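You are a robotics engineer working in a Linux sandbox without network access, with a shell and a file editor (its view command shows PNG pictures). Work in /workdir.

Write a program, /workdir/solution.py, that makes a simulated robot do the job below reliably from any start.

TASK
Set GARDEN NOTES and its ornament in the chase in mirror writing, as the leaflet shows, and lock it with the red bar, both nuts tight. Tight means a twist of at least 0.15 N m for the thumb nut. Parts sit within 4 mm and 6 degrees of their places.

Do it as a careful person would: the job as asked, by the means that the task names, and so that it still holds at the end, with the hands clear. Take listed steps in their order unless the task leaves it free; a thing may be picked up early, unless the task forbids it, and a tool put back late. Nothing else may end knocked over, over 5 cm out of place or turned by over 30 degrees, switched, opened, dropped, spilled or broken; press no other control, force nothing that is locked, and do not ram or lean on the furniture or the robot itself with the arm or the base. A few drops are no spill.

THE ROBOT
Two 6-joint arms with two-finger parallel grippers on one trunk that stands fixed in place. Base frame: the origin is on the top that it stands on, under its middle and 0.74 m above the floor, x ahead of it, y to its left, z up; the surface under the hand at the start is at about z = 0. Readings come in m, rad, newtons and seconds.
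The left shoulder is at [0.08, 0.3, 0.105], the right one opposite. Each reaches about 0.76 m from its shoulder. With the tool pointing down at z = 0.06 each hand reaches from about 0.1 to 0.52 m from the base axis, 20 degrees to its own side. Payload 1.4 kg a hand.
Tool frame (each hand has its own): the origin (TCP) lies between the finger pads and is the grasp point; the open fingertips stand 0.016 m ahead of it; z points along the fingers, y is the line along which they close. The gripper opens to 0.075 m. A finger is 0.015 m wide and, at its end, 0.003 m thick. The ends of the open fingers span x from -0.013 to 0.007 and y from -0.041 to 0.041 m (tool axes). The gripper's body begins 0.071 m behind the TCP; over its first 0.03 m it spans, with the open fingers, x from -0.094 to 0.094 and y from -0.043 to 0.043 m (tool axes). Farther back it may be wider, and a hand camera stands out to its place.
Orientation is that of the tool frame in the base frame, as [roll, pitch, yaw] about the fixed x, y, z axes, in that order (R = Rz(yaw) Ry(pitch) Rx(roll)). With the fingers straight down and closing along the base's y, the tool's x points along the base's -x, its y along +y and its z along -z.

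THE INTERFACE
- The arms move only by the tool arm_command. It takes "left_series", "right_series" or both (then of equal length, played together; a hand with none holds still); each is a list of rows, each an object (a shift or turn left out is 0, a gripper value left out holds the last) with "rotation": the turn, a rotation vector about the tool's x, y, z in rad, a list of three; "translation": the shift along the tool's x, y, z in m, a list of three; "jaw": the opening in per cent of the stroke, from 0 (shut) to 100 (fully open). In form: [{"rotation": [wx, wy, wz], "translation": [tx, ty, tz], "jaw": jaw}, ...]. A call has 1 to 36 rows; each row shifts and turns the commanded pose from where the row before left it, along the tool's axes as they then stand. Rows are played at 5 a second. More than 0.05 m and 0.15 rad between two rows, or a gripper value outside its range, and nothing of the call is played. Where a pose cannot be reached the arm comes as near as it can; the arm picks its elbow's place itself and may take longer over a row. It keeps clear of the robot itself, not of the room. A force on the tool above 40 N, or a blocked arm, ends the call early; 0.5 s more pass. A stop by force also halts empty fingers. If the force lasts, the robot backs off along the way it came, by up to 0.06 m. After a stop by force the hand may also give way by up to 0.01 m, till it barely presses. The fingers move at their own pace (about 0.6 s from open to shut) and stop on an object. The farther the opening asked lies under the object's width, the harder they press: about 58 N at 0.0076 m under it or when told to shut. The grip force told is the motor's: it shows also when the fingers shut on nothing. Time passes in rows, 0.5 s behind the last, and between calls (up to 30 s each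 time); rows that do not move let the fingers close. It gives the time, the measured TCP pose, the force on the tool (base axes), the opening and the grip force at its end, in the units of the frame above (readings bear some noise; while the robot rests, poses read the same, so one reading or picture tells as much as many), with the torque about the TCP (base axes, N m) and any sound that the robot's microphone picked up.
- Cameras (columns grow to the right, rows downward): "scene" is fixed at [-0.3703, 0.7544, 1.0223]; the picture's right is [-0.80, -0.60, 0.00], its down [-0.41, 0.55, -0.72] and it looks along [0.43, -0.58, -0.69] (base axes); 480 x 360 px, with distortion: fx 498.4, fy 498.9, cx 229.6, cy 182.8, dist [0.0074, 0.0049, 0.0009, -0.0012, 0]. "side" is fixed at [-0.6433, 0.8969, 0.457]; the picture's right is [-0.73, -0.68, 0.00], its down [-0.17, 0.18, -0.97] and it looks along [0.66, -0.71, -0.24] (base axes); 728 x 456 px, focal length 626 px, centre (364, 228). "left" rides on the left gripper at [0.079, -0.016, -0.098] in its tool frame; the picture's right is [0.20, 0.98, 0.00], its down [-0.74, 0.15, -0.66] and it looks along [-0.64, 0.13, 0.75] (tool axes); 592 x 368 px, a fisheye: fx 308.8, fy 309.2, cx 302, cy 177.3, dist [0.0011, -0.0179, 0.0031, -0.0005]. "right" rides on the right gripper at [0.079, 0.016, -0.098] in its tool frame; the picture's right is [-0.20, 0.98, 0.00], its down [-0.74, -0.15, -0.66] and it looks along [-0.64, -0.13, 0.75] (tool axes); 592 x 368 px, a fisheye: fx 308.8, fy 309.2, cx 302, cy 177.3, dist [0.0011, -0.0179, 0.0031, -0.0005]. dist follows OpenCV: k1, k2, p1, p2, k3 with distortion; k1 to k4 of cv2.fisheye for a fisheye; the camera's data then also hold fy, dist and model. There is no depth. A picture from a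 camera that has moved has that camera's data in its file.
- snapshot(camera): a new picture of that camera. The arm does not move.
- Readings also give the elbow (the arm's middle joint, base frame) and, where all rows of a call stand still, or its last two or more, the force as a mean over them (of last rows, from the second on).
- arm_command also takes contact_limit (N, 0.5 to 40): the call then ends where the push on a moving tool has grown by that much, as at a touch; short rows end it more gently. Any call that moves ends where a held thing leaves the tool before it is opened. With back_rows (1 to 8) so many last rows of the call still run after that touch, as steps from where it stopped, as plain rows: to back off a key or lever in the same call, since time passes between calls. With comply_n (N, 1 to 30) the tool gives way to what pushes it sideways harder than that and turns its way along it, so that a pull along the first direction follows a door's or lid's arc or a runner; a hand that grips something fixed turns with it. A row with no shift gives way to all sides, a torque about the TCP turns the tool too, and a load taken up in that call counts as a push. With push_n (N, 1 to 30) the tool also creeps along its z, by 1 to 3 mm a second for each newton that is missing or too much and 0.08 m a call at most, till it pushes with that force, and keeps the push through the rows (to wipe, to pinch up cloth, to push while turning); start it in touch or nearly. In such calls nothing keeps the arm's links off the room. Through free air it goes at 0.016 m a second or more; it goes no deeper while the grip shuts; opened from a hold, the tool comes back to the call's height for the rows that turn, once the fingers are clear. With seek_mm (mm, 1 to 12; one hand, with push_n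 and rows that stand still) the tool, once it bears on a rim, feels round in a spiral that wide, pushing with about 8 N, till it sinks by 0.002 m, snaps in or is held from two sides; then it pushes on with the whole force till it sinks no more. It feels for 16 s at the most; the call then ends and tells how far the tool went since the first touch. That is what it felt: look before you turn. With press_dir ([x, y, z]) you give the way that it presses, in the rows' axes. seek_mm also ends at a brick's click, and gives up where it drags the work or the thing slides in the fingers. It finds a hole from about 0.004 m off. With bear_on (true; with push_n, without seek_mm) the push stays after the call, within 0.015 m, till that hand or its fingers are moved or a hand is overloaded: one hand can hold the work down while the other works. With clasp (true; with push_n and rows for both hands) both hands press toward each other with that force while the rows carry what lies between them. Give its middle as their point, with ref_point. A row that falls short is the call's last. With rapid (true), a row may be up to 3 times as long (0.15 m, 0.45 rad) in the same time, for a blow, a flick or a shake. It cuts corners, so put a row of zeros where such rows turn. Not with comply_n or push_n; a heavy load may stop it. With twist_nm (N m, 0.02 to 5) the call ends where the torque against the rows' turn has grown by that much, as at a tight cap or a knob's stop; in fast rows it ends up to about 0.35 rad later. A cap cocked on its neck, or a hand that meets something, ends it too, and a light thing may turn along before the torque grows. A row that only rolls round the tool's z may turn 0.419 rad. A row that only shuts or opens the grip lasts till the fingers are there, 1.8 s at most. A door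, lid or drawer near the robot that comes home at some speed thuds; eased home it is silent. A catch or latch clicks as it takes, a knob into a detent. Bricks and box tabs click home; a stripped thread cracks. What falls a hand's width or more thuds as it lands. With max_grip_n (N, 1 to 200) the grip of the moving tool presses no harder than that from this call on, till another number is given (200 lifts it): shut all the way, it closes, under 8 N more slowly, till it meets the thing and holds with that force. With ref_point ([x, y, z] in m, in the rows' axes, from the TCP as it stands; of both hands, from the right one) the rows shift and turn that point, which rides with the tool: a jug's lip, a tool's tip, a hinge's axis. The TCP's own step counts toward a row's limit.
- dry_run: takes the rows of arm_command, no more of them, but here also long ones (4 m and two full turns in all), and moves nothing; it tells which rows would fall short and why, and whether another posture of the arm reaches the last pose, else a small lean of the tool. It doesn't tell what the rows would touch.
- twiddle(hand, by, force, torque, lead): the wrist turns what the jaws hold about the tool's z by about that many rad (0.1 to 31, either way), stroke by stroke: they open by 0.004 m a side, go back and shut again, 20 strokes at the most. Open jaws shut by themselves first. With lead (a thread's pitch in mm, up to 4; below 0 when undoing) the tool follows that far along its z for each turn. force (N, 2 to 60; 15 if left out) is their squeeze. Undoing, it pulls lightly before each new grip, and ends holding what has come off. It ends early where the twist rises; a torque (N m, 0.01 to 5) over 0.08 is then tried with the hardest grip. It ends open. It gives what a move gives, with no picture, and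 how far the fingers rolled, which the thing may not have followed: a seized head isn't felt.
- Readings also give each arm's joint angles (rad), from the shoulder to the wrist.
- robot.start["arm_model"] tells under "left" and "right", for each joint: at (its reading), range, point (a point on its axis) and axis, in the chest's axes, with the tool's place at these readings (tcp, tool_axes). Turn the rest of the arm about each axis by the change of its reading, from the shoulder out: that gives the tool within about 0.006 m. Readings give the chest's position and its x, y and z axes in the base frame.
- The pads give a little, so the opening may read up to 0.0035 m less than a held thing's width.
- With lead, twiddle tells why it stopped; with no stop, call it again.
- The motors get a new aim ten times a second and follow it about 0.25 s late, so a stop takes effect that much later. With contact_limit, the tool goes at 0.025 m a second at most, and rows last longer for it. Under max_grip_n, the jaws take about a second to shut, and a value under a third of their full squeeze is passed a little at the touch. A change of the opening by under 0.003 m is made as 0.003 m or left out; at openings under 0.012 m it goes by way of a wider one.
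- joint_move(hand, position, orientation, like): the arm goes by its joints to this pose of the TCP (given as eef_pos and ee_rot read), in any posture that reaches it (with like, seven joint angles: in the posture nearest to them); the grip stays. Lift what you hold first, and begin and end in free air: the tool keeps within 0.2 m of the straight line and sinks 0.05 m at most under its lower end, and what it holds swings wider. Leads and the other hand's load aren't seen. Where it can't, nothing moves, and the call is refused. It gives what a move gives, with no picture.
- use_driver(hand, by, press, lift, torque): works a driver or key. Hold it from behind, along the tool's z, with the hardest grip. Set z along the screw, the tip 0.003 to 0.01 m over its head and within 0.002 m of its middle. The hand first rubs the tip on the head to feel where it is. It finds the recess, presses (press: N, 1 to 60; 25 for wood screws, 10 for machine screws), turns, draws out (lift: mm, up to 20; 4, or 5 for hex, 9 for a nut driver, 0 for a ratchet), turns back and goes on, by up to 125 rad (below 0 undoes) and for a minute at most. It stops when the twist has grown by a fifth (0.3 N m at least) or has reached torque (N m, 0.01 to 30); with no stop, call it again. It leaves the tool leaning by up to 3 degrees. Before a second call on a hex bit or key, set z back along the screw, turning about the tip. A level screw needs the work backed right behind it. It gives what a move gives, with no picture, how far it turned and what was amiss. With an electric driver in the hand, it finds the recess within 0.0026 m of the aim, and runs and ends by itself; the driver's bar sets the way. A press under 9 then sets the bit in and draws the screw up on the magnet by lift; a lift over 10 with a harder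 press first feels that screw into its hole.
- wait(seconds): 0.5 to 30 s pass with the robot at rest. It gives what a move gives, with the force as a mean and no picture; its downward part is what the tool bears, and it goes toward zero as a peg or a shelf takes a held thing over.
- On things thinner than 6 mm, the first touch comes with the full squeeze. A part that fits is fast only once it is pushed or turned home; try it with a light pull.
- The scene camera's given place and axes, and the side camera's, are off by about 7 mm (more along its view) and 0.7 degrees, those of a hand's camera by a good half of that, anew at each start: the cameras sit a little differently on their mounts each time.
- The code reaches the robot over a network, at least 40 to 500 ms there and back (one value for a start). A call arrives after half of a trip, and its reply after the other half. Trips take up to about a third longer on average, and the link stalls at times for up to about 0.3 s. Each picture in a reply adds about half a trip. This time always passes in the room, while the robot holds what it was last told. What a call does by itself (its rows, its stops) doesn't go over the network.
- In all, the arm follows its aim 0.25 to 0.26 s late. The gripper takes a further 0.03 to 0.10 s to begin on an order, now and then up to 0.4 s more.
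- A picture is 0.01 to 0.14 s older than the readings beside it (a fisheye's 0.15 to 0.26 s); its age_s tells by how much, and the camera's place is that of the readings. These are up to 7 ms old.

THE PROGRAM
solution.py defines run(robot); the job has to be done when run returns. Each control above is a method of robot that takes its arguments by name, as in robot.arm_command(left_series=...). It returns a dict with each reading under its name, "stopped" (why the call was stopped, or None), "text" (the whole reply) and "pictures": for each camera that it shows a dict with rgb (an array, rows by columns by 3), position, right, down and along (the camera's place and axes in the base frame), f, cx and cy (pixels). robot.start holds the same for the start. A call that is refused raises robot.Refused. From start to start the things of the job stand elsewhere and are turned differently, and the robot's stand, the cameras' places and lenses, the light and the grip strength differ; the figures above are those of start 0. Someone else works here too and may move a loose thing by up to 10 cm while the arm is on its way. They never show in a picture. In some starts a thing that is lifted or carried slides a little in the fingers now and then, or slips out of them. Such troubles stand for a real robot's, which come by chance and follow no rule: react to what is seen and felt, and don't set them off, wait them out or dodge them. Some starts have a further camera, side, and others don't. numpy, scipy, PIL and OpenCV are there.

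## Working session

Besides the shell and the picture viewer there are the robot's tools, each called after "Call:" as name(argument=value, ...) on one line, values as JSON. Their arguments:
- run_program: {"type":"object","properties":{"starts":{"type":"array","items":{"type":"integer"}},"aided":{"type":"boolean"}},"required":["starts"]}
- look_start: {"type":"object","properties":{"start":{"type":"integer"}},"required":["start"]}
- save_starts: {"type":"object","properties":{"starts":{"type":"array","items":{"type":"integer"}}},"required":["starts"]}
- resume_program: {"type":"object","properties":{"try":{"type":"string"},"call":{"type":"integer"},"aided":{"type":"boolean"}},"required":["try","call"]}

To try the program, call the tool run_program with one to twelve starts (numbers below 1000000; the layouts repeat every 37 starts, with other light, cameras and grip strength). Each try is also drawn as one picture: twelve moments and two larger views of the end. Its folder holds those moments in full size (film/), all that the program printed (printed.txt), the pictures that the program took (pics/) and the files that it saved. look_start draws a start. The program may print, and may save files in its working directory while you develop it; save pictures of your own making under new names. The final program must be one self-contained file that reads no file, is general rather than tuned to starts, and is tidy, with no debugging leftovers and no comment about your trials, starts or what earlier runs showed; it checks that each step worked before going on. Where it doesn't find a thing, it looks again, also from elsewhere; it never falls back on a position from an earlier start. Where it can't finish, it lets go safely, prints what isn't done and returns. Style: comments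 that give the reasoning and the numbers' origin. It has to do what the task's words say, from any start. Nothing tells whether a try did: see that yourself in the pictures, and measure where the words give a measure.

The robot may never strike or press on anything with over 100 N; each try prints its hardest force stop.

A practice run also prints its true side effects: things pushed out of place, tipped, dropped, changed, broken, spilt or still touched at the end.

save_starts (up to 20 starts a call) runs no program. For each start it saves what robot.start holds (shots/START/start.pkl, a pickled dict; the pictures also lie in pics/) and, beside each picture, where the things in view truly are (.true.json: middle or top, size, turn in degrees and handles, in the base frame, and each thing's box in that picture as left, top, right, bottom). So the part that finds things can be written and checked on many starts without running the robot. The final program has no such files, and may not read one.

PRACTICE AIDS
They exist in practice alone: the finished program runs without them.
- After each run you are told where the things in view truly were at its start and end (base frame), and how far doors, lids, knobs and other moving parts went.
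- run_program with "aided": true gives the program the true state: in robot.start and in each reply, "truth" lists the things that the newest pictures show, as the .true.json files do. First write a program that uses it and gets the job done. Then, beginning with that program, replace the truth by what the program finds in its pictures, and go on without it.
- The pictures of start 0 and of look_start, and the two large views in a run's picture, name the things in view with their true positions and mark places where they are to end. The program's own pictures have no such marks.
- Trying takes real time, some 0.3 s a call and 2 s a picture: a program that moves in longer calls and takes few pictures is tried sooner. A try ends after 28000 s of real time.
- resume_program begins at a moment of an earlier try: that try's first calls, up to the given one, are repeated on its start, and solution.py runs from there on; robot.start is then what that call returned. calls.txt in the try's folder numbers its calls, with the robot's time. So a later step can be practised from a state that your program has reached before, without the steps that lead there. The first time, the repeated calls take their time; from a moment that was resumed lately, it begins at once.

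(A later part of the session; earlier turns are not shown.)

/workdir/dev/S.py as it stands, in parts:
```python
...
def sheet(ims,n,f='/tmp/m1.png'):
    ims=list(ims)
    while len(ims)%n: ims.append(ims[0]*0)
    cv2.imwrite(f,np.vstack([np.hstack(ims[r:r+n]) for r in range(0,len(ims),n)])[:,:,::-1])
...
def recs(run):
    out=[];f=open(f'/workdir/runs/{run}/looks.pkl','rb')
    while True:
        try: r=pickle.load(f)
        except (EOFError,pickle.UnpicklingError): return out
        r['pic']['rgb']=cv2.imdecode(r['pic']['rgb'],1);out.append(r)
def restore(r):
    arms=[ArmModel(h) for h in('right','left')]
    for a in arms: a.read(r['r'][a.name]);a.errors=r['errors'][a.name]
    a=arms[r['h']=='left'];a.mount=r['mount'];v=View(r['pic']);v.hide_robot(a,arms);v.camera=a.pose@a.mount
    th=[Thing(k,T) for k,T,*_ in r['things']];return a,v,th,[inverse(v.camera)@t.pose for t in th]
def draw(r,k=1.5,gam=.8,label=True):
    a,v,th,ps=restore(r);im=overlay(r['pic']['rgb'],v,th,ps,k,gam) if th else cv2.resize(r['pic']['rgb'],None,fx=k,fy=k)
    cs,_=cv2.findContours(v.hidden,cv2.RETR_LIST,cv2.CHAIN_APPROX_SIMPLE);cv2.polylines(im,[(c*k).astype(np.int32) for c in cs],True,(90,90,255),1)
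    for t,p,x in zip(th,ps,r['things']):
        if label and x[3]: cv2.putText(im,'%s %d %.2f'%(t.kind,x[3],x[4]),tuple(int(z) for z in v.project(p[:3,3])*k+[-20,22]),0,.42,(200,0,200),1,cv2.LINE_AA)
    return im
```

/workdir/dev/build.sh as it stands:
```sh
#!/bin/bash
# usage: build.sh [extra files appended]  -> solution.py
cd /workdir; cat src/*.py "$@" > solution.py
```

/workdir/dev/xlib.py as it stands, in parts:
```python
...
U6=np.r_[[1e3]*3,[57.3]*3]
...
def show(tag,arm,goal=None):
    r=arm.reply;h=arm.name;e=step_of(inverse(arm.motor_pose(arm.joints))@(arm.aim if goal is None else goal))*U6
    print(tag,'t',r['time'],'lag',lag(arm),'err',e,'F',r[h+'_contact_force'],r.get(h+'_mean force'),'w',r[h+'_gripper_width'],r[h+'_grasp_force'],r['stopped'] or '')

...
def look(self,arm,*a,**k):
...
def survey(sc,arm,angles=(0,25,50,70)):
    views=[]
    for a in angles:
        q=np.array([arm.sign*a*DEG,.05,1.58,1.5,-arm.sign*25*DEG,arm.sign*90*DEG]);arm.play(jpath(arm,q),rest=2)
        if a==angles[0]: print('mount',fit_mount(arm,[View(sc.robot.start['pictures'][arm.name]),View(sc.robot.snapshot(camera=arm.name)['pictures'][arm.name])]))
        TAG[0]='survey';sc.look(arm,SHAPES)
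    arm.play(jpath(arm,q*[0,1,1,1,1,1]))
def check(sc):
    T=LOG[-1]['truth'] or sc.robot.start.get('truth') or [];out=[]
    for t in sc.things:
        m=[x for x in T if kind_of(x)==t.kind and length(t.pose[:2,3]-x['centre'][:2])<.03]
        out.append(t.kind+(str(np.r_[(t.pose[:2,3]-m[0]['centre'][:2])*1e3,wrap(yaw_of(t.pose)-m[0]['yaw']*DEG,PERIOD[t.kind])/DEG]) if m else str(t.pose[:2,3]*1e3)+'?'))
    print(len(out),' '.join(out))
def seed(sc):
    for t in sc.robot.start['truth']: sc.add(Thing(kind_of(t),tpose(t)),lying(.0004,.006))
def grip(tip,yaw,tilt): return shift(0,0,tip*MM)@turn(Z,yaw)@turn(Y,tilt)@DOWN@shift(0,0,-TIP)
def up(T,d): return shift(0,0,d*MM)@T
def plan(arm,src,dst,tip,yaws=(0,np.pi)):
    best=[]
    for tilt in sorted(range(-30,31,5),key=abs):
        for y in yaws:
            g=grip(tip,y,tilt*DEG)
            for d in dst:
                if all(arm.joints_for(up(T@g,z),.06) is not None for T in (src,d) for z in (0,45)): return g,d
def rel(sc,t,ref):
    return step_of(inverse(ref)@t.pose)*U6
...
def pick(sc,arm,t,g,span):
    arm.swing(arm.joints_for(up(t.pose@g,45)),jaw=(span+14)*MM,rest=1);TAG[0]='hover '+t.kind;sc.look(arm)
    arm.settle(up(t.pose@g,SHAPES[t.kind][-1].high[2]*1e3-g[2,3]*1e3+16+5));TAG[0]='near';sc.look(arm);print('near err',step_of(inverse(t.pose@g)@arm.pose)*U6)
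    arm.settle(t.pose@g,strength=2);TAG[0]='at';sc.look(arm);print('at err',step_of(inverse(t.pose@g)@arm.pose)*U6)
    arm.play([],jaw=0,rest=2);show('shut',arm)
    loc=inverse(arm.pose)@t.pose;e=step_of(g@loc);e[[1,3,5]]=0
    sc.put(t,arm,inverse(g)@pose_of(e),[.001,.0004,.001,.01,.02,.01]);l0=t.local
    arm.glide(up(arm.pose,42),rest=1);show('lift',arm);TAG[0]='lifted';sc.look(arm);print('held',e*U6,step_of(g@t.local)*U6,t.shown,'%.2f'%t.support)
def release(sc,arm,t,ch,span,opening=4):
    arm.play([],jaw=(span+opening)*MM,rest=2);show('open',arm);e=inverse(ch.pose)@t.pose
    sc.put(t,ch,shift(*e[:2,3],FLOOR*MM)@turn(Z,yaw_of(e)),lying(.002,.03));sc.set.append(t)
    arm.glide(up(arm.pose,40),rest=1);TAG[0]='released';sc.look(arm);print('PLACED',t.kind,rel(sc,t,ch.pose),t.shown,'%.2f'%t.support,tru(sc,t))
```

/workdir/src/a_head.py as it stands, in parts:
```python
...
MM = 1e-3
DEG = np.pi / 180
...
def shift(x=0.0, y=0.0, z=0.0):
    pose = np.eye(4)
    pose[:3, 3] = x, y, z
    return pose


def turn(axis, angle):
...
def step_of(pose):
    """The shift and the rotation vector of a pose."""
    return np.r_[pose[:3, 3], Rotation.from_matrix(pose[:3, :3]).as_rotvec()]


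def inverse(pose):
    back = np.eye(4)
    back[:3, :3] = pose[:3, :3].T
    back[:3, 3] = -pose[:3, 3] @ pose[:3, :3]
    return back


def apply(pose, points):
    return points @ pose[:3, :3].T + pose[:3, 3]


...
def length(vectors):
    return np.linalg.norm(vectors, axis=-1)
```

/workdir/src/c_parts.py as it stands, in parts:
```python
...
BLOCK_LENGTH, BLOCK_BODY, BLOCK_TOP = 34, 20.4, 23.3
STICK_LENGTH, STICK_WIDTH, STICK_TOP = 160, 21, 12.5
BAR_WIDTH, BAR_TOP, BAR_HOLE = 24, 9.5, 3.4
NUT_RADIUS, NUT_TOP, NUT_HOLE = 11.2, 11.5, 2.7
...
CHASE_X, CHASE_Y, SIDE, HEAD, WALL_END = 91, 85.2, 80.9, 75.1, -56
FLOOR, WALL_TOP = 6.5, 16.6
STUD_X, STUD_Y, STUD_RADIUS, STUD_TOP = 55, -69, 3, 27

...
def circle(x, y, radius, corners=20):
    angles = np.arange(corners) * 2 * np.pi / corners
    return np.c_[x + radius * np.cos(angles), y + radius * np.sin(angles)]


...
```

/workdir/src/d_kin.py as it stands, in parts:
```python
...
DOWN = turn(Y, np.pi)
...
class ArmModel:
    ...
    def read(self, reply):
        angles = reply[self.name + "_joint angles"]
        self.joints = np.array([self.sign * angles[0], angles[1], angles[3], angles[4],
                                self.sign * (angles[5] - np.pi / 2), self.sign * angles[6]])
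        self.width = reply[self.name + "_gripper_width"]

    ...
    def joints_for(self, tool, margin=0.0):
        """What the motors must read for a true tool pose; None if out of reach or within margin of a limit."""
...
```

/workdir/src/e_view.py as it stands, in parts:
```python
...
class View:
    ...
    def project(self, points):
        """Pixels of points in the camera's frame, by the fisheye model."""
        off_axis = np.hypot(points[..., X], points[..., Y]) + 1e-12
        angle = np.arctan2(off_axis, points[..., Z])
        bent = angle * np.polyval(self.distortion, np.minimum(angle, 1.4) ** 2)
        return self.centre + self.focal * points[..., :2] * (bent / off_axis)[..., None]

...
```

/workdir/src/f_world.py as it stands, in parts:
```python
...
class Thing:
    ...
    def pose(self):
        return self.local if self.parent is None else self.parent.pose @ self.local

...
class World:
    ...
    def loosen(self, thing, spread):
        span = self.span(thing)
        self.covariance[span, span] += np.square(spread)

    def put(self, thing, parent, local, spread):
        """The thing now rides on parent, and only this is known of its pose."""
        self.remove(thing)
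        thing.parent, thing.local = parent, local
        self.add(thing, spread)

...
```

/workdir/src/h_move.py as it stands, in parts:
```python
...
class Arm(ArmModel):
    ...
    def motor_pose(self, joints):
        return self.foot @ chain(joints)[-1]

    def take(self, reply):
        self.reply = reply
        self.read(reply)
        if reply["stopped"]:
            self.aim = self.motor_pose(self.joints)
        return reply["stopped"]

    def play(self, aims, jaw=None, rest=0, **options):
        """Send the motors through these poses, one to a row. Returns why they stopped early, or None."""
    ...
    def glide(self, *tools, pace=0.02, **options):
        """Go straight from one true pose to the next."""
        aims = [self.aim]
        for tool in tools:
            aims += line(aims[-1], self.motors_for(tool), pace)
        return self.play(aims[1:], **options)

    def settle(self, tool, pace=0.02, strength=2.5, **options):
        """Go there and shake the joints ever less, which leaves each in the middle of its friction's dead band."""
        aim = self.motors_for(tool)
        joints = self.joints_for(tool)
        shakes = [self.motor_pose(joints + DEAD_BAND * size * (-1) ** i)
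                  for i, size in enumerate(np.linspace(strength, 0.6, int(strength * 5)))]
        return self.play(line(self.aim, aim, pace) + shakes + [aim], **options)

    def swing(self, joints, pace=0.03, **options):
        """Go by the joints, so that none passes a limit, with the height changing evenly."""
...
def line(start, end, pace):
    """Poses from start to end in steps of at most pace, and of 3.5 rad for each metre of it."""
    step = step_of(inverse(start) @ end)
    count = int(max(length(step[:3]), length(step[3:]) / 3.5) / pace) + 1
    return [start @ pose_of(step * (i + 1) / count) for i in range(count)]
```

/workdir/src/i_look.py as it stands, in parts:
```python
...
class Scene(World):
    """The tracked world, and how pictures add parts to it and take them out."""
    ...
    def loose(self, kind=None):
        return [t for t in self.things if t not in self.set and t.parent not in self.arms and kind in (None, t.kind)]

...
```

```bash
cd /workdir; head -48 runs/011_start0/printed.txt | cut -c1-175; cd dev; python3 -c "
from S import *
R=recs('011_start0');print([(i,r['tag']) for i,r in enumerate(R)]);sheet([draw(R[i],1.4) for i in (5,9,11,18,20,26)],2)"
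```

```text
mount 0.9411764705882353
18 chase[0.4 0.2 0.1] stick[ 0.3 -0.3 -0.1] G[-0.3 -0.5  0.1] A[-0.1  0.4  0.1] R[0.1 0.4 0.1] D[ 0.  -0.   0.1] E[ 0.  -0.2 -0. ] N[0. 0. 0.] stick[0. 0. 0.] N[-0.3 -0.   0.1
[ -1.4   0.   20.9   0.  175.    0. ]
near err [ -0.4   2.  -12.9  -0.3   0.4  -0. ]
at err [ 1.2 -1.1  0.1  0.   0.1  0.1]
shut t 29.3 lag [ 0.9  0.7 -0.1  0.3  3.1 -1.5] err [-0.1 -0.2  0.3  0.1 -0.2 -0.1] F [-2.6, -0.1, 0.9] [-1.54, -0.24, 0.0] w 0.02 58.3 
lift t 30.9 lag [ 1.5 -9.3 -1.2  7.9  0.   0.5] err [ 0.4 -0.9 -3.9 -0.2 -0.  -0. ] F [3.0, 0.8, -0.3] None w 0.02 57.6 
held [ 0.6  0.  -0.1  0.  -0.2  0. ] [ 0.7 -0.1  0.4  0.  -0.2  0. ] 60 0.98
over [ 0.8 -0.3 -1.6  0.2 -0.3 -0.1] [ 0.4 -0.3  0.   0.1 -0.6  0.2]
over [-1.5  1.2 -3.9  0.4  0.  -0.1] [ 0.3 -0.4 -0.1  0.1 -0.8  0.2]
down t 47.7 lag [ 2.9  1.2 -0.1 -4.8  4.7  1. ] err [-1.2 -0.5  0.5  0.3  0.1 -0.1] F [0.9, 0.8, 0.2] None w 0.02 58.1 
down [-0.3  0.3  0.1  0.2 -0.3 -0.1]
open t 49.3 lag [ 0.9 -3.8  2.9 -6.8  2.7  0. ] err [-0.9 -1.  -0.9  0.4 -0.2 -0.1] F [0.6, 0.2, -0.5] [-0.3, -0.13, -0.04] w 0.0248 0.1 
PLACED stick [ -0.6  59.5   6.4   0.   -0.1 179.6] 74 0.84 ('chase', array([ 0., 59.]), 180, 0, [0.008, 0.021], ([0.375, -0.03], -90.0))
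behind t 53.7 lag [  1.2 -13.1  21.7 -17.7   0.7   7.7] err [-0.1  0.9 -0.3  0.4 -0.3  0.4] F [0.2, 1.4, 0.4] None w 0.0 44.9 
push 0 [ 0.4 44.4 29.1] t 54.6 lag [-1.6 -3.5  7.4 -1.7  0.4  1.9] err [ 1.5  0.6  0.1 -0.1  0.1  0.2] F [-2.7, -2.2, -0.3] None w 0.0 44.3 
push 1 [-0.  46.2 29. ] t 55.5 lag [-1.8 -5.   9.7 -1.5  0.3 -0.2] err [ 1.9  0.9  0.  -0.1  0.1  0.1] F [-3.6, -3.4, 0.2] None w 0.0 44.4 
push 2 [-0.4 46.6 29.5] t 56.4 lag [-3.9  0.7  1.9  2.8  0.2 -2.4] err [ 2.3 -0.2  0.6 -0.2  0.2  0.1] F [-4.1, -2.2, -0.6] None w 0.0 44.8 
push 3 [ 0.5 48.3 29.6] t 57.3 lag [-2.   1.4  1.   2.2  0.1 -4.5] err [ 1.4 -0.   0.7 -0.2  0.2 -0.1] F [-2.7, -2.3, 0.0] None w 0.0 44.7 
push 4 [-0.1 49.7 30.5] t 58.1 lag [-3.1  1.1  4.9 -0.4  0.  -6.6] err [ 2.1 -0.1  1.5 -0.2  0.2 -0.2] F [-4.3, -2.5, -0.5] None w 0.0 44.5 
push 5 [-0.  50.4 30.8] t 59.2 lag [-3.2  2.   4.7 -2.9  1.9 -8.7] err [ 2.1 -0.8  1.8 -0.1  0.2 -0.3] F [-3.4, -2.2, -0.1] None w 0.0 44.5 
push 6 [ 0.4 51.3 30.7] t 60.1 lag [-3.3  4.9 -0.6 -1.3  1.8 -8.8] err [ 1.6 -1.4  1.9 -0.   0.2 -0.3] F [-4.1, -2.9, 0.7] None w 0.0 44.8 
push 7 [ 1.2 51.7 29.9] t 61.0 lag [ -2.4   4.8  -4.1  -2.7   4.8 -10.9] err [ 0.8 -2.6  1.   0.3  0.2 -0.5] F [-4.5, -2.0, -0.2] None w 0.0 44.5 
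push 8 [ 1.5 52.2 29.9] t 61.9 lag [ -2.5   5.8  -5.7  -4.9   6.7 -13. ] err [ 0.5 -3.6  1.1  0.5  0.1 -0.6] F [-4.8, -2.2, 0.5] None w 0.0 44.5 
push 9 [ 1.4 52.5 30.2] t 62.8 lag [ -2.5   2.9   0.5 -14.1  11.6 -15. ] err [ 0.7 -4.9  1.3  0.9  0.1 -0.7] F [-5.1, -2.9, 0.8] None w 0.0 44.0 
push 10 [ 1.6 53.  30.4] t 63.7 lag [ -2.6   2.1   2.5 -19.2  13.5 -17.1] err [ 0.4 -5.8  1.4  1.1  0.1 -0.9] F [-5.4, -2.6, 0.4] None w 0.0 44.5 
push 11 [ 1.7 52.9 29.9] t 64.6 lag [ -3.6   1.4   1.4 -23.2  16.4 -19.1] err [ 0.3 -7.5  0.8  1.5  0.  -0.9] F [-5.3, -1.3, -0.5] None w 0.0 45.0 
push 12 [ 1.4 53.  30.2] t 65.5 lag [ -3.7   4.7  -2.9 -23.2  22.3 -20.2] err [ 0.7 -8.8  1.1  1.8  0.3 -1. ] F [-4.4, -2.4, 2.0] None w 0.0 44.4 
push 13 [ 1.6 52.9 30. ] t 66.3 lag [ -5.7   4.2  -3.4 -28.   22.2 -22.2] err [  0.6 -10.5   0.7   2.    0.   -1. ] F [-6.6, -3.1, 0.0] None w 0.0 45.2 
PUSHED [ -0.6  65.1   6.4   0.   -0.1 179.9] ('chase', array([ 0., 65.]), 180, 0, [0.008, 0.021], ([0.375, -0.03], -90.0))
== N [ -2.8   0.   29.8   0.  170.    0. ]
near err [ -4.1   0.9 -13.4   0.    0.    0.1]
at err [-0.9  0.3  1.   0.2  0.2  0.1]
shut t 80.8 lag [ 2.3 -9.   4.9 -0.9 -0.1 -2.4] err [ 0.7  0.1 -1.6 -0.2 -0.2 -0.2] F [-0.7, -1.2, 0.0] [-0.33, -1.37, -0.07] w 0.0329 58.2 
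lift t 82.3 lag [-1.7 -6.9 -2.6 13.1 -0.3  0.3] err [ 1.  -1.5 -2.8  0.1  0.2  0.1] F [-0.3, -0.8, -0.9] None w 0.0329 58.1 
held [-1.3  0.   1.7  0.  -0.3  0. ] [-2.  -0.2  1.8  0.3 -0.9 -0.2] 55 0.72
over [ 2.  -0.6 -0.1 -0.  -0.3 -0.3] [-0.7 -0.2  1.1  0.5 -1.5 -0.5]
low t 93.0 lag [ 0.3 -9.4 14.  -9.   1.1 -7. ] err [ 0.2 -0.1 -0.9  0.2 -0.1 -0.4] F [2.3, 2.7, 3.1] None w 0.0329 58.6 
low [ 0.8  0.8 -0.9  0.3  0.2 -0.1] [-0.4 -0.2  1.   0.6 -1.4 -0.3]
slid t 95.0 lag [ -0.7  -4.5  12.5 -17.4  -4.1  -2.6] err [-1.3 -1.   1.3  0.2 -0.5 -0.1] F [-0.7, -1.4, 0.0] None w 0.0329 58.0 
slid [-0.1 -0.4  2.6  0.3  0.7 -0. ] [-0.3 -0.1  0.9  0.6 -1.3 -0.1]
set t 96.5 lag [ -1.2 -14.1  33.  -27.7  -4.9  -0.6] err [-0.   0.2  1.8  0.2 -0.5 -0. ] F [2.7, 2.7, 6.4] None w 0.0329 57.9 
open t 97.8 lag [  0.8  -9.1  21.  -20.7  -2.9  -1.6] err [-1.1  0.   1.2  0.2 -0.5 -0.2] F [1.7, 2.8, 4.0] [2.06, 2.66, 5.23] w 0.0378 0.0 
PLACED N [ -65.2   36.9    6.6   -0.1   -0.  -179.6] 116 0.78 ('chase', array([-65.,  36.]), 180, 0, [0.008, 0.031], ([0.375, -0.03], -90.0))
want -64.9 37.099999999999994
== E [   1.4   -0.    29.9 -179.8    0.     7.9]
near err [ -2.4  -0.2 -13.8   0.3   0.1   0.2]
at err [-0.4 -0.1 -0.1  0.3  0.1  0.4]
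[(0, 'survey'), (1, 'survey'), (2, 'survey'), (3, 'hover stick'), (4, 'near'), (5, 'at'), (6, 'lifted'), (7, 'over'), (8, 'over'), (9, 'over'), (10, 'over'), (11, 'released'), (12, 'released'), (13, 'hover N'), (14, 'near'), (15, 'at'), (16, 'lifted'), (17, 'over'), (18, 'over'), (19, 'low'), (20, 'slid'), (21, 'released'), (22, 'hover E'), (23, 'near'), (24, 'at'), (25, 'lifted'), (26, 'over'), (27, 'over'), (28, 'low'), (29, 'slid')]
```

View /tmp/m1.png

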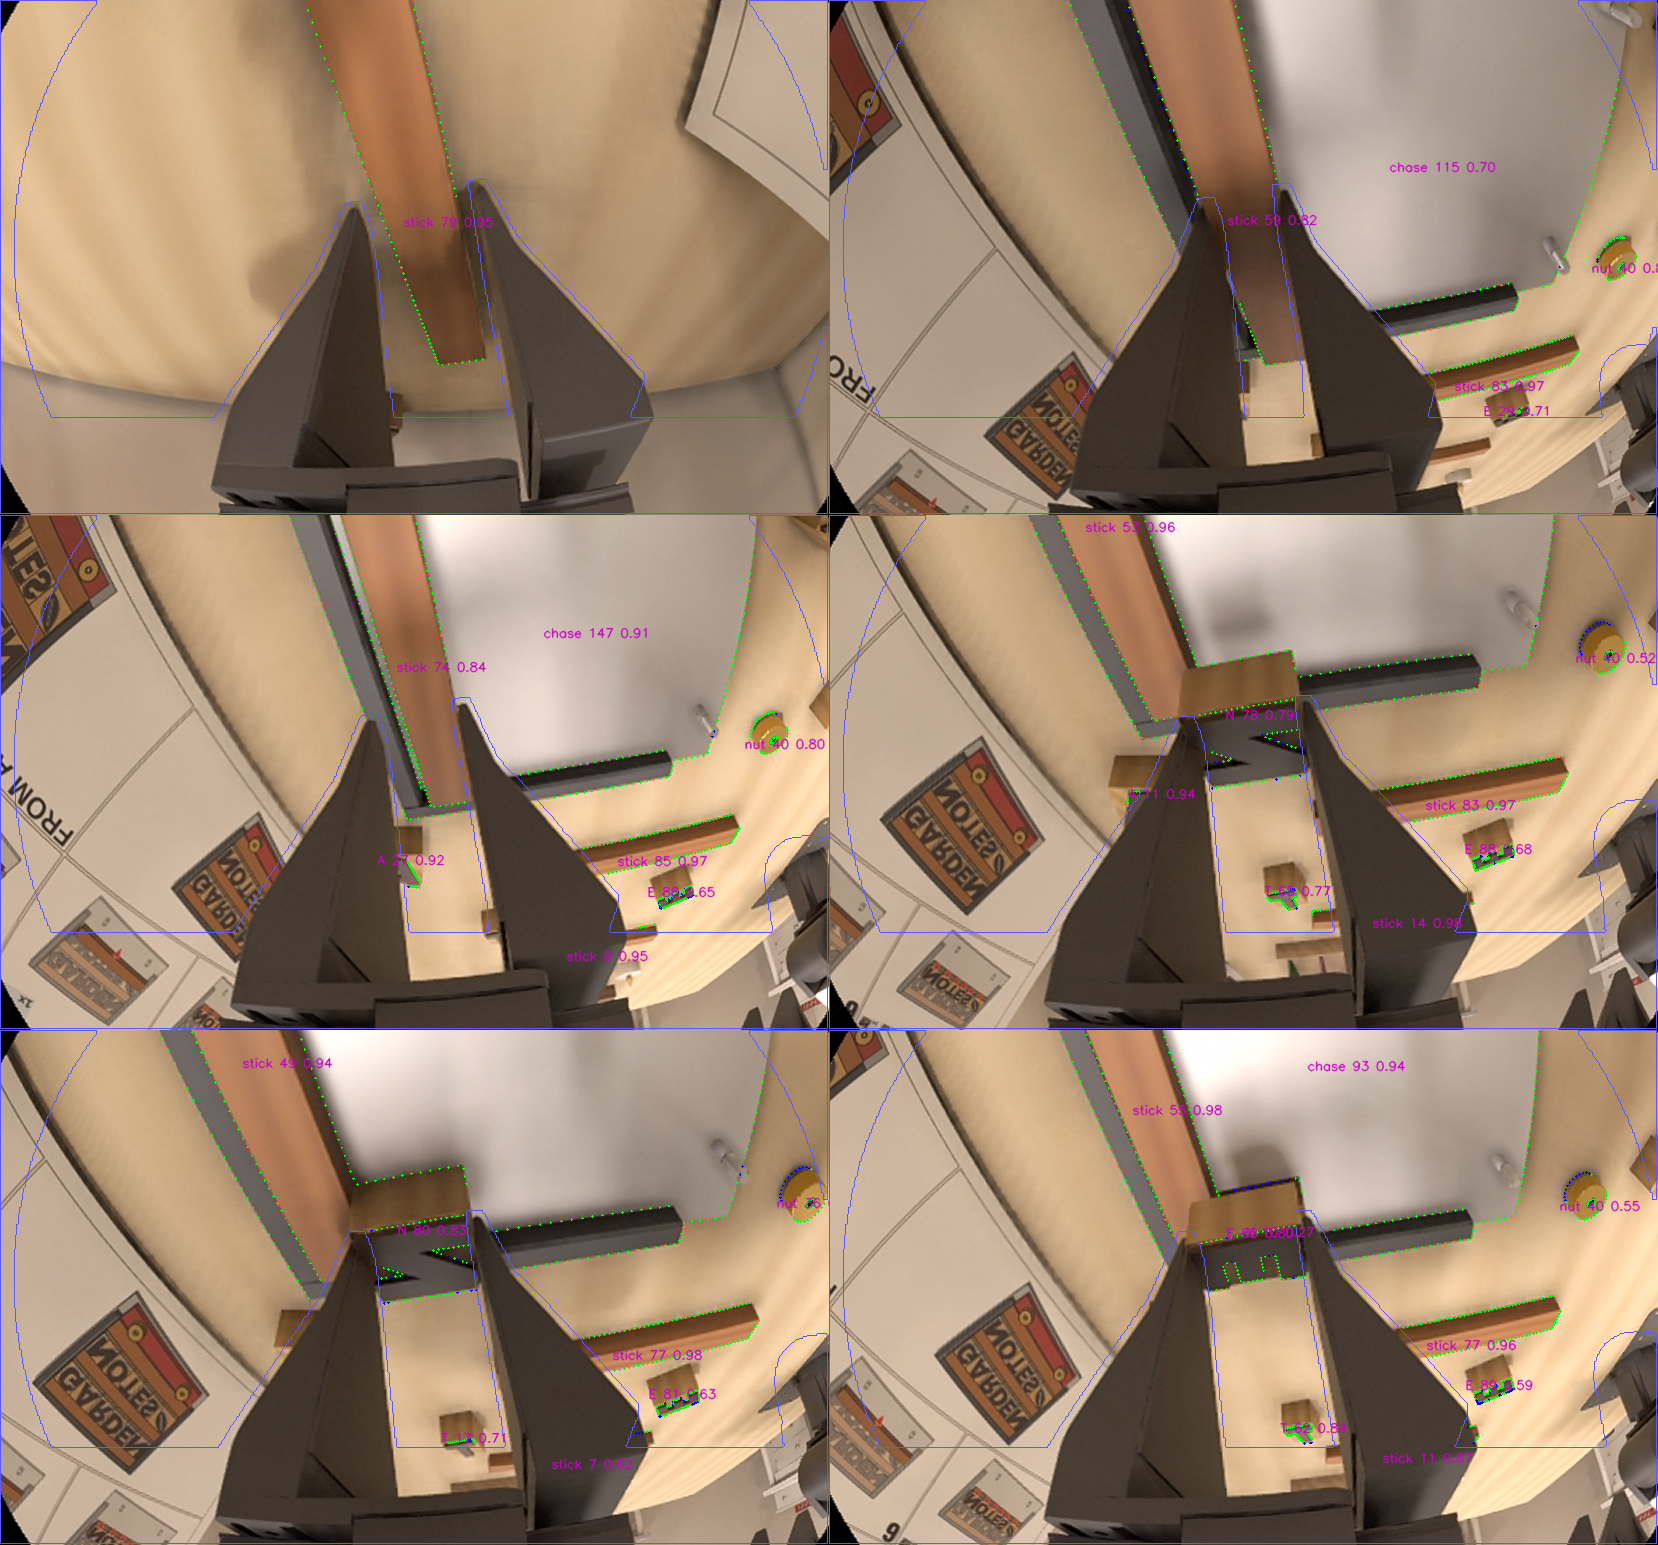

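```bash
cd /workdir
cd dev; cat > /tmp/a.py <<'E'
import sys;sys.path.insert(0,'/workdir/dev')
from S import *
R=recs('011_start0')+recs('010_start0');ims=[]
c=[]
for r in R:
    a,v,th,ps=restore(r);k=[i for i,t in enumerate(th) if t.kind=='chase']
    if not k or r['things'][k[0]][3]<80: continue
    P=ps[k[0]]
    for sx in(-1,1):
        pt=apply(P,np.array([sx*55,-69,18])*MM);u=v.project(pt)
        if 30<u[0]<560 and 25<u[1]<290 and not v.hidden[int(u[1]),int(u[0])]: c.append((length(pt),sx,r,v,P,u))
c.sort(key=lambda x:x[0]);print(len(c))
for d,sx,r,v,P,u in c[:36:3]+c[40::3][:6]:
    s=300/(0.036/d*309);M=np.array([[s,0,150-s*u[0]],[0,s,150-s*u[1]]]);im=cv2.warpAffine(r['pic']['rgb'],M,(300,300),flags=cv2.INTER_CUBIC)
    for z in(7.7,27):
        q=v.project(apply(P,np.c_[circle(sx*55,-69,3,10),np.full(10,z)]*MM))@M[:,:2].T+M[:,2]
        for p in q: cv2.circle(im,tuple(int(x) for x in p),1,(255,0,0),-1)
    q=v.project(apply(P,np.array([[sx*55,-69,7.7],[sx*55,-66,7.7]])*MM))@M[:,:2].T+M[:,2];cv2.line(im,*[tuple(int(x) for x in p) for p in q],(0,0,255))
    ims.append(im)
sheet(ims,6)
E
python3 /tmp/a.py
```

```text
71
```

View /tmp/m1.png

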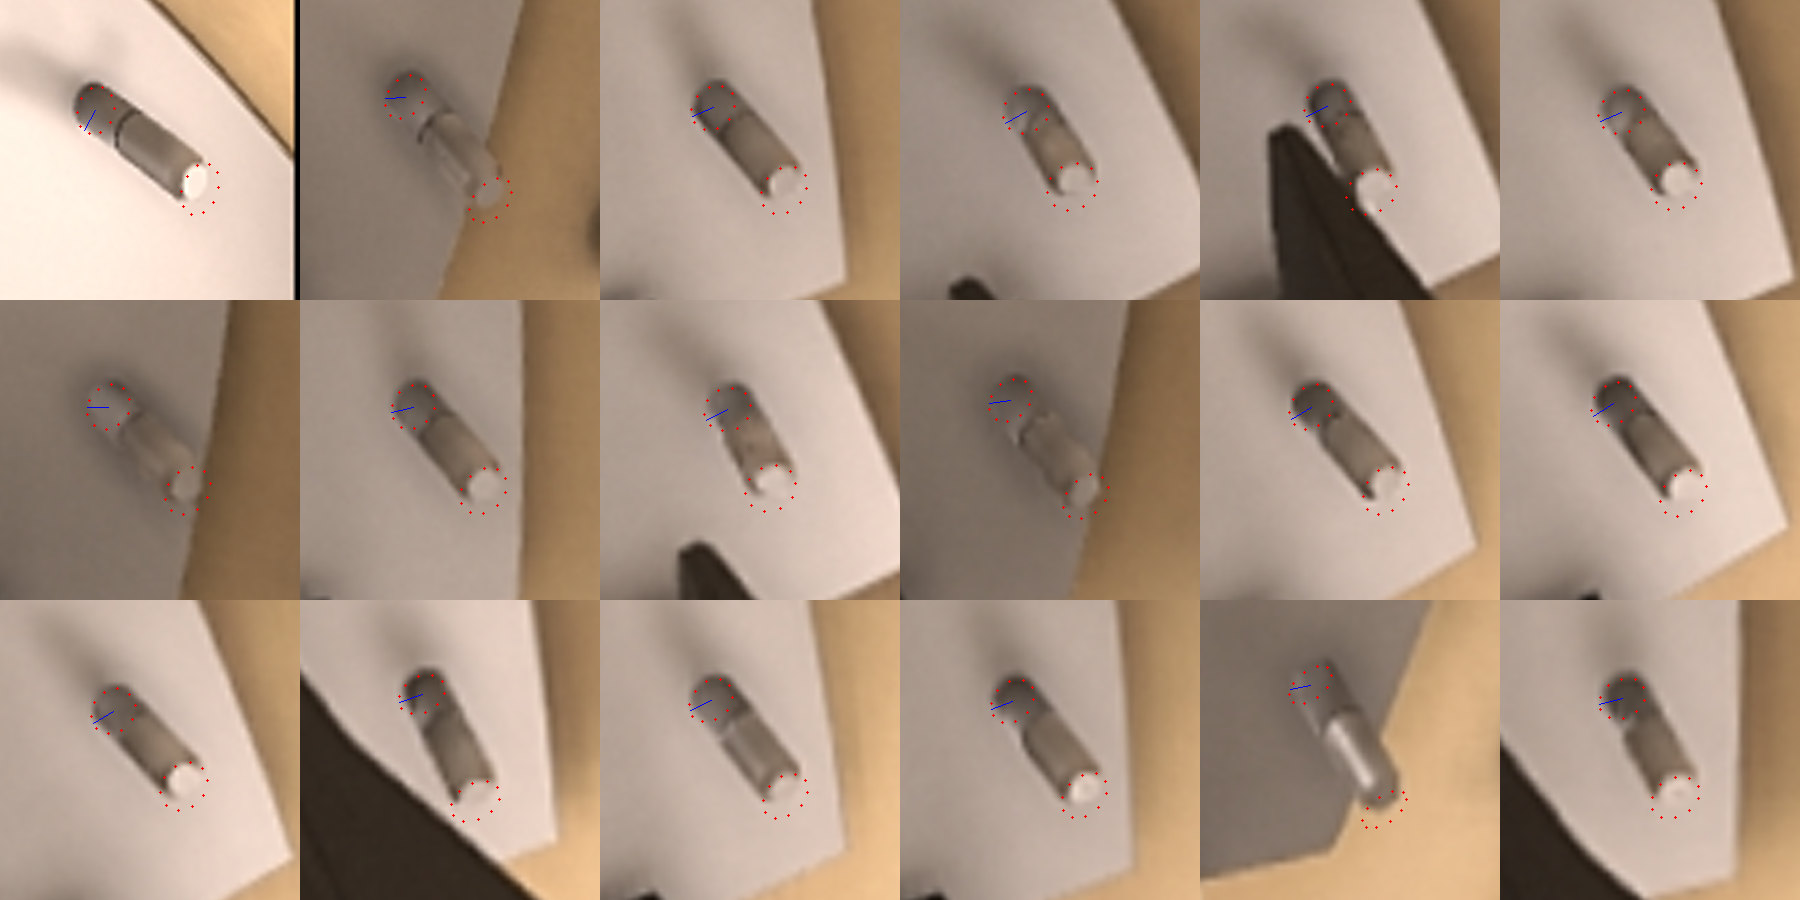

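```bash
cd /workdir; sed -i 's/^FLOOR, WALL_TOP = 6.5, 16.6/FLOOR, WALL_TOP = 7.6, 17.2/; s/STICK_TOP = 160, 21, 12.5/STICK_TOP = 160, 21, 12.8/; s/BAR_HOLE = 24, 9.5, 3.4/BAR_HOLE = 24, 9.8, 3.4/; s/55, -69, 3, 27/55, -69, 3, 26.6/' src/c_parts.py
python3 - <<'E'
s=open('/workdir/dev/xlib.py').read()
s=s.replace("if all(arm.joints_for(up(T@g,z),.06) is not None for T in (src,d) for z in (0,45)): return g,d","if all(q is not None and q[2]>.9 for q in(arm.joints_for(up(T@g,z),.06) for T in (src,d) for z in (0,45))): return g,d")
s+='''
def extra(arm): t=arm.reply['text'];print('   TEXT',t.split('time:')[0][:300],t.split('chest axes')[1][55:].replace('\\n',' | ')[:700])
def zof(sc,t,ch): return (inverse(ch.pose)@t.pose)[2,3]*1e3-FLOOR
'''
open('/workdir/dev/xlib.py','w').write(s)
E
cat > dev/x4.py <<'E'
def run(robot):
    sc=Scene(robot);arm,left=sc.arms;seed(sc)
    left.swing(np.array([0,-.5,2.1,1.5,0,0]))
    survey(sc,arm,(5,25,45,65));check(sc)
    ch=sc.loose('chase')[0];C=lambda x,y,z=0:ch.pose@shift(x*MM,y*MM,(FLOOR+z)*MM);top=STUD_TOP-FLOOR
    t=sc.loose('bar')[0];y=STUD_Y
    g,d=plan(arm,t.pose,[C(0,y),C(0,y)@turn(Z,np.pi)],3);fl=inverse(C(0,y))@d;print(step_of(g)*U6)
    pick(sc,arm,t,g,24);H=lambda T:T@fl@inverse(t.local)
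    arm.swing(arm.joints_for(H(C(0,y,35))),rest=1);TAG[0]='over';sc.look(arm)
    for z in (top+4,top+3):
        arm.settle(H(C(0,y,z)));sc.look(arm);print('over',rel(sc,t,C(0,y,z)@fl),step_of(g@t.local)*U6)
    for z in (0,-2,-4,-6):
        arm.settle(H(C(0,y,top+z)),strength=1.6);show('down %d'%z,arm);sc.loosen(t,[.0003,0,.0003,0,.01,0]);sc.look(arm);print('   ',rel(sc,t,C(0,y,top)@fl),step_of(g@t.local)*U6)
    if zof(sc,t,ch)>top-3:
        arm.play([],rest=3,push_n=6,seek_mm=3);show('seek',arm);extra(arm);sc.loosen(t,[.0003,0,.0003,0,.01,0]);sc.look(arm);print('   ',rel(sc,t,C(0,y,top)@fl),step_of(g@t.local)*U6)
        arm.aim=arm.motor_pose(arm.joints)
    arm.glide(H(C(0,y,10)),pace=.002,contact_limit=6);show('down',arm);sc.look(arm);print('down',rel(sc,t,C(0,y)@fl))
    release(sc,arm,t,ch,24)
    for sx,t in zip((1,-1),sorted(sc.loose('nut'),key=lambda t:t.pose[1,3])):
        x=sx*STUD_X;opts=[]
        def ok(T): q=arm.joints_for(T,.1);return q is not None and q[2]>.9
        for a in range(0,360,15):
            if ok(t.pose@grip(5,a*DEG,0)): opts.append((abs(arm.joints_for(t.pose@grip(5,a*DEG,0))[5]),a))
        if not opts: print('no reach');continue
        t.local=t.local@turn(Z,min(opts)[1]*DEG);g=grip(5,0,0);pick(sc,arm,t,g,22.4)
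        a=min((abs(arm.joints_for(C(x,y,top)@grip(5,a*DEG,0))[5]),a) for a in range(0,360,15) if ok(C(x,y,top)@grip(5,a*DEG,0)))[1];fl=turn(Z,a*DEG)
        arm.swing(arm.joints_for(H(C(x,y,35))),rest=1);TAG[0]='over';sc.look(arm)
        for z in (top+4,top+3):
            arm.settle(H(C(x,y,z)));sc.look(arm);print('over',rel(sc,t,C(x,y,z)@fl),step_of(g@t.local)*U6)
        for z in (0,-2):
            arm.settle(H(C(x,y,top+z)),strength=1.6);show('down %d'%z,arm);extra(arm);sc.look(arm);print('   ',rel(sc,t,C(x,y,top)@fl),step_of(g@t.local)*U6)
        for i in range(4):
            r=robot.twiddle(hand='right',by=(4,20,31,31)[i],force=15,torque=.2,lead=1.);arm.take(r);arm.aim=arm.motor_pose(arm.joints);show('tw',arm);extra(arm)
            if i==0: sc.put(t,ch,shift(x*MM,y*MM,STUD_TOP*MM),[.001,.001,.003,.02,.02,.01]);sc.set.append(t)
            sc.loosen(t,[0,0,.003,0,0,0]);TAG[0]='tw';sc.look(arm,reaches=(12,8,4,2));print('   nut',rel(sc,t,C(x,y,0)),t.support,'tool',step_of(inverse(C(x,y,0)@DOWN)@arm.pose)*U6)
        arm.glide(up(arm.pose,40),rest=1);sc.look(arm)
E
dev/build.sh dev/xlib.py dev/x4.py
```

```text
(no output)
```

Call:
run_program(starts=[0], aided=true)

```text
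start 0: the program ran to its end; ended at 66 s after 39 calls; force stops 0; side effects: none; picture: runs/012_start0/film.png
truly, at the start (base frame, m): type chase middle [0.375, -0.03, 0.013], turned -90.0 degrees; spacing stick middle [0.314, 0.156, 0.007], turned 1.0 degrees; letter g block middle [0.253, -0.224, 0.012], turned -4.0 degrees; letter a block middle [0.477, 0.105, 0.012], turned 167.0 degrees; letter r block middle [0.124, -0.184, 0.012], turned 136.0 degrees; letter d block middle [0.185, 0.041, 0.012], turned -117.0 degrees; letter e block middle [0.271, 0.222, 0.012], turned 113.0 degrees; letter n block middle [0.421, -0.417, 0.012], turned -118.0 degrees; spacing stick middle [0.332, 0.347, 0.007], turned 173.0 degrees; letter n block middle [0.118, -0.011, 0.012], turned 47.0 degrees; letter o block middle [0.497, -0.15, 0.012], turned -58.0 degrees; letter t block middle [0.423, 0.239, 0.012], turned -170.0 degrees; letter e block middle [0.397, -0.163, 0.012], turned -150.0 degrees; letter s block middle [0.123, -0.074, 0.012], turned -45.0 degrees; leaf block middle [0.242, -0.083, 0.012], turned 63.0 degrees; spacing stick middle [0.457, -0.273, 0.007], turned -78.0 degrees
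truly, at the end (base frame, m): type chase middle [0.375, -0.03, 0.013], turned -90.0 degrees; spacing stick middle [0.314, 0.156, 0.007], turned 1.0 degrees; letter g block middle [0.253, -0.224, 0.012], turned -4.0 degrees; letter a block middle [0.477, 0.105, 0.012], turned 167.0 degrees; letter r block middle [0.124, -0.184, 0.012], turned 136.0 degrees; letter d block middle [0.185, 0.041, 0.012], turned -117.0 degrees; letter e block middle [0.271, 0.222, 0.012], turned 113.0 degrees; letter n block middle [0.421, -0.417, 0.012], turned -118.0 degrees; spacing stick middle [0.332, 0.347, 0.007], turned 173.0 degrees; letter n block middle [0.118, -0.011, 0.012], turned 47.0 degrees; letter o block middle [0.497, -0.15, 0.012], turned -58.0 degrees; letter t block middle [0.423, 0.239, 0.012], turned -170.0 degrees; letter e block middle [0.397, -0.163, 0.012], turned -150.0 degrees; letter s block middle [0.123, -0.074, 0.012], turned -45.0 degrees; leaf block middle [0.242, -0.083, 0.012], turned 63.0 degrees; spacing stick middle [0.457, -0.273, 0.007], turned -78.0 degrees
mount 0.9411764705882353
17 chase[0.3 0.3 0. ] stick[ 0.1 -0.1  0. ] G[-0.2 -0.6  0.1] A[0.1 0.3 0. ] R[-0.1  0.3  0. ] D[-0.2  0.1 -0. ] E[ 0.2 -0.1 -0. ] N[0. 0. 0.] stick[0. 0. 0.] N[-0.3 -0.1  0.1] O[ 0.  -0.1  0. ] T[0. 0. 0.] E[0.2 0.3 0. ] S[-0.5 -0.2  0.4] leaf[ 0.1  0.2 -0.1] stick[ 0.1 -0.2 -0.1] bar[ 276.  -151.3]?
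[ -0.   0.  19.   0. 180.   0.]
near err [  1.2  -0.6 -11.    0.2   0.5   0.2]
at err [ 0.7 -0.8  0.2 -0.   0.3  0.2]
shut t 35.1 lag [ 1.9 -0.3 -2.2  0.2  2.  -0.7] err [-0.5  0.5 -0.5  0.  -0.2 -0.1] F [-3.6, -1.1, 2.0] [-2.37, -1.61, 1.68] w 0.0232 57.9 
lift t 36.6 lag [-1.6 -3.3 -3.6  9.   0.   0.4] err [ 0.4 -0.8 -1.8  0.1  0.1  0.1] F [1.2, -0.4, -3.3] None w 0.0232 58.6 
held [ 0.9  0.   0.5  0.  -0.4  0. ] [ 0.9 -0.2 -0.1 -0.2 -0.5  0.2] 72 0.70
over [-0.3 -0.5 -1.9 -0.   0.2 -0.2] [ 1.2 -0.3 -0.4 -0.3 -0.5  0.2]
over [ 0.5 -0.7 -0.6 -0.2 -0.1 -0.1] [ 1.3 -0.3 -0.4 -0.4 -0.5  0.2]
down 0 t 51.8 lag [ 1.9  1.7  2.5 -1.9 -2.3 -2.5] err [-0.4  1.   1.2 -0.2  0.  -0.3] F [0.1, 1.8, -1.1] None w 0.0232 57.9 
    [-0.  -0.1  1.2 -0.2  0.  -0.2] [ 1.3 -0.3 -0.5 -0.5 -0.5  0.1]
down -2 t 55.0 lag [-0.4  0.5  4.6 -2.6 -2.4 -3.8] err [ 0.5  0.6  1.3 -0.2  0.  -0.2] F [0.8, 0.2, -0.8] None w 0.0232 58.3 
    [ 0.5 -0.6 -0.8 -0.2 -0.6 -0.2] [ 1.4 -0.4 -0.5 -0.5 -1.1  0.1]
down -4 t 58.0 lag [-0.9 -2.6  3.9 -3.8  2.9 -2.9] err [ 0.6 -0.7 -0.   0.2 -0.  -0.1] F [0.8, 1.9, 0.3] None w 0.0232 57.9 
    [ 0.6  0.3 -4.4  0.2 -0.1 -0.2] [ 1.4 -0.4 -0.6 -0.5 -1.2  0.1]
down -6 t 61.0 lag [-1.1 -3.3  2.2  4.6  1.8 -1.6] err [ 1.7  0.3 -0.9 -0.   0.2 -0. ] F [0.7, 1.1, -1.7] None w 0.0232 58.0 
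    [ 1.5 -0.3 -7.1 -0.2 -0.2  0. ] [ 1.5 -0.4 -0.7 -0.6 -1.3  0.1]
down t 62.5 lag [-2.  -1.5  3.6 -2.  -0.6 -1.8] err [ 0.8 -0.2  0.3 -0.  -0.   0. ] F [0.1, 0.9, -0.6] None w 0.0232 58.1 
down [ 0.7  0.4 11.  -0.1 -0.   0.1]
open t 64.0 lag [-0.  -1.5  3.6 -1.  -0.6 -1.8] err [ 0.5  0.4  0.3 -0.1  0.  -0.1] F [-0.7, 1.1, 0.7] [-0.29, 0.16, -0.36] w 0.0283 0.0 
PLACED bar [ -0.4 -68.7   7.6   0.   -0.  180. ] 99 0.48 None
```

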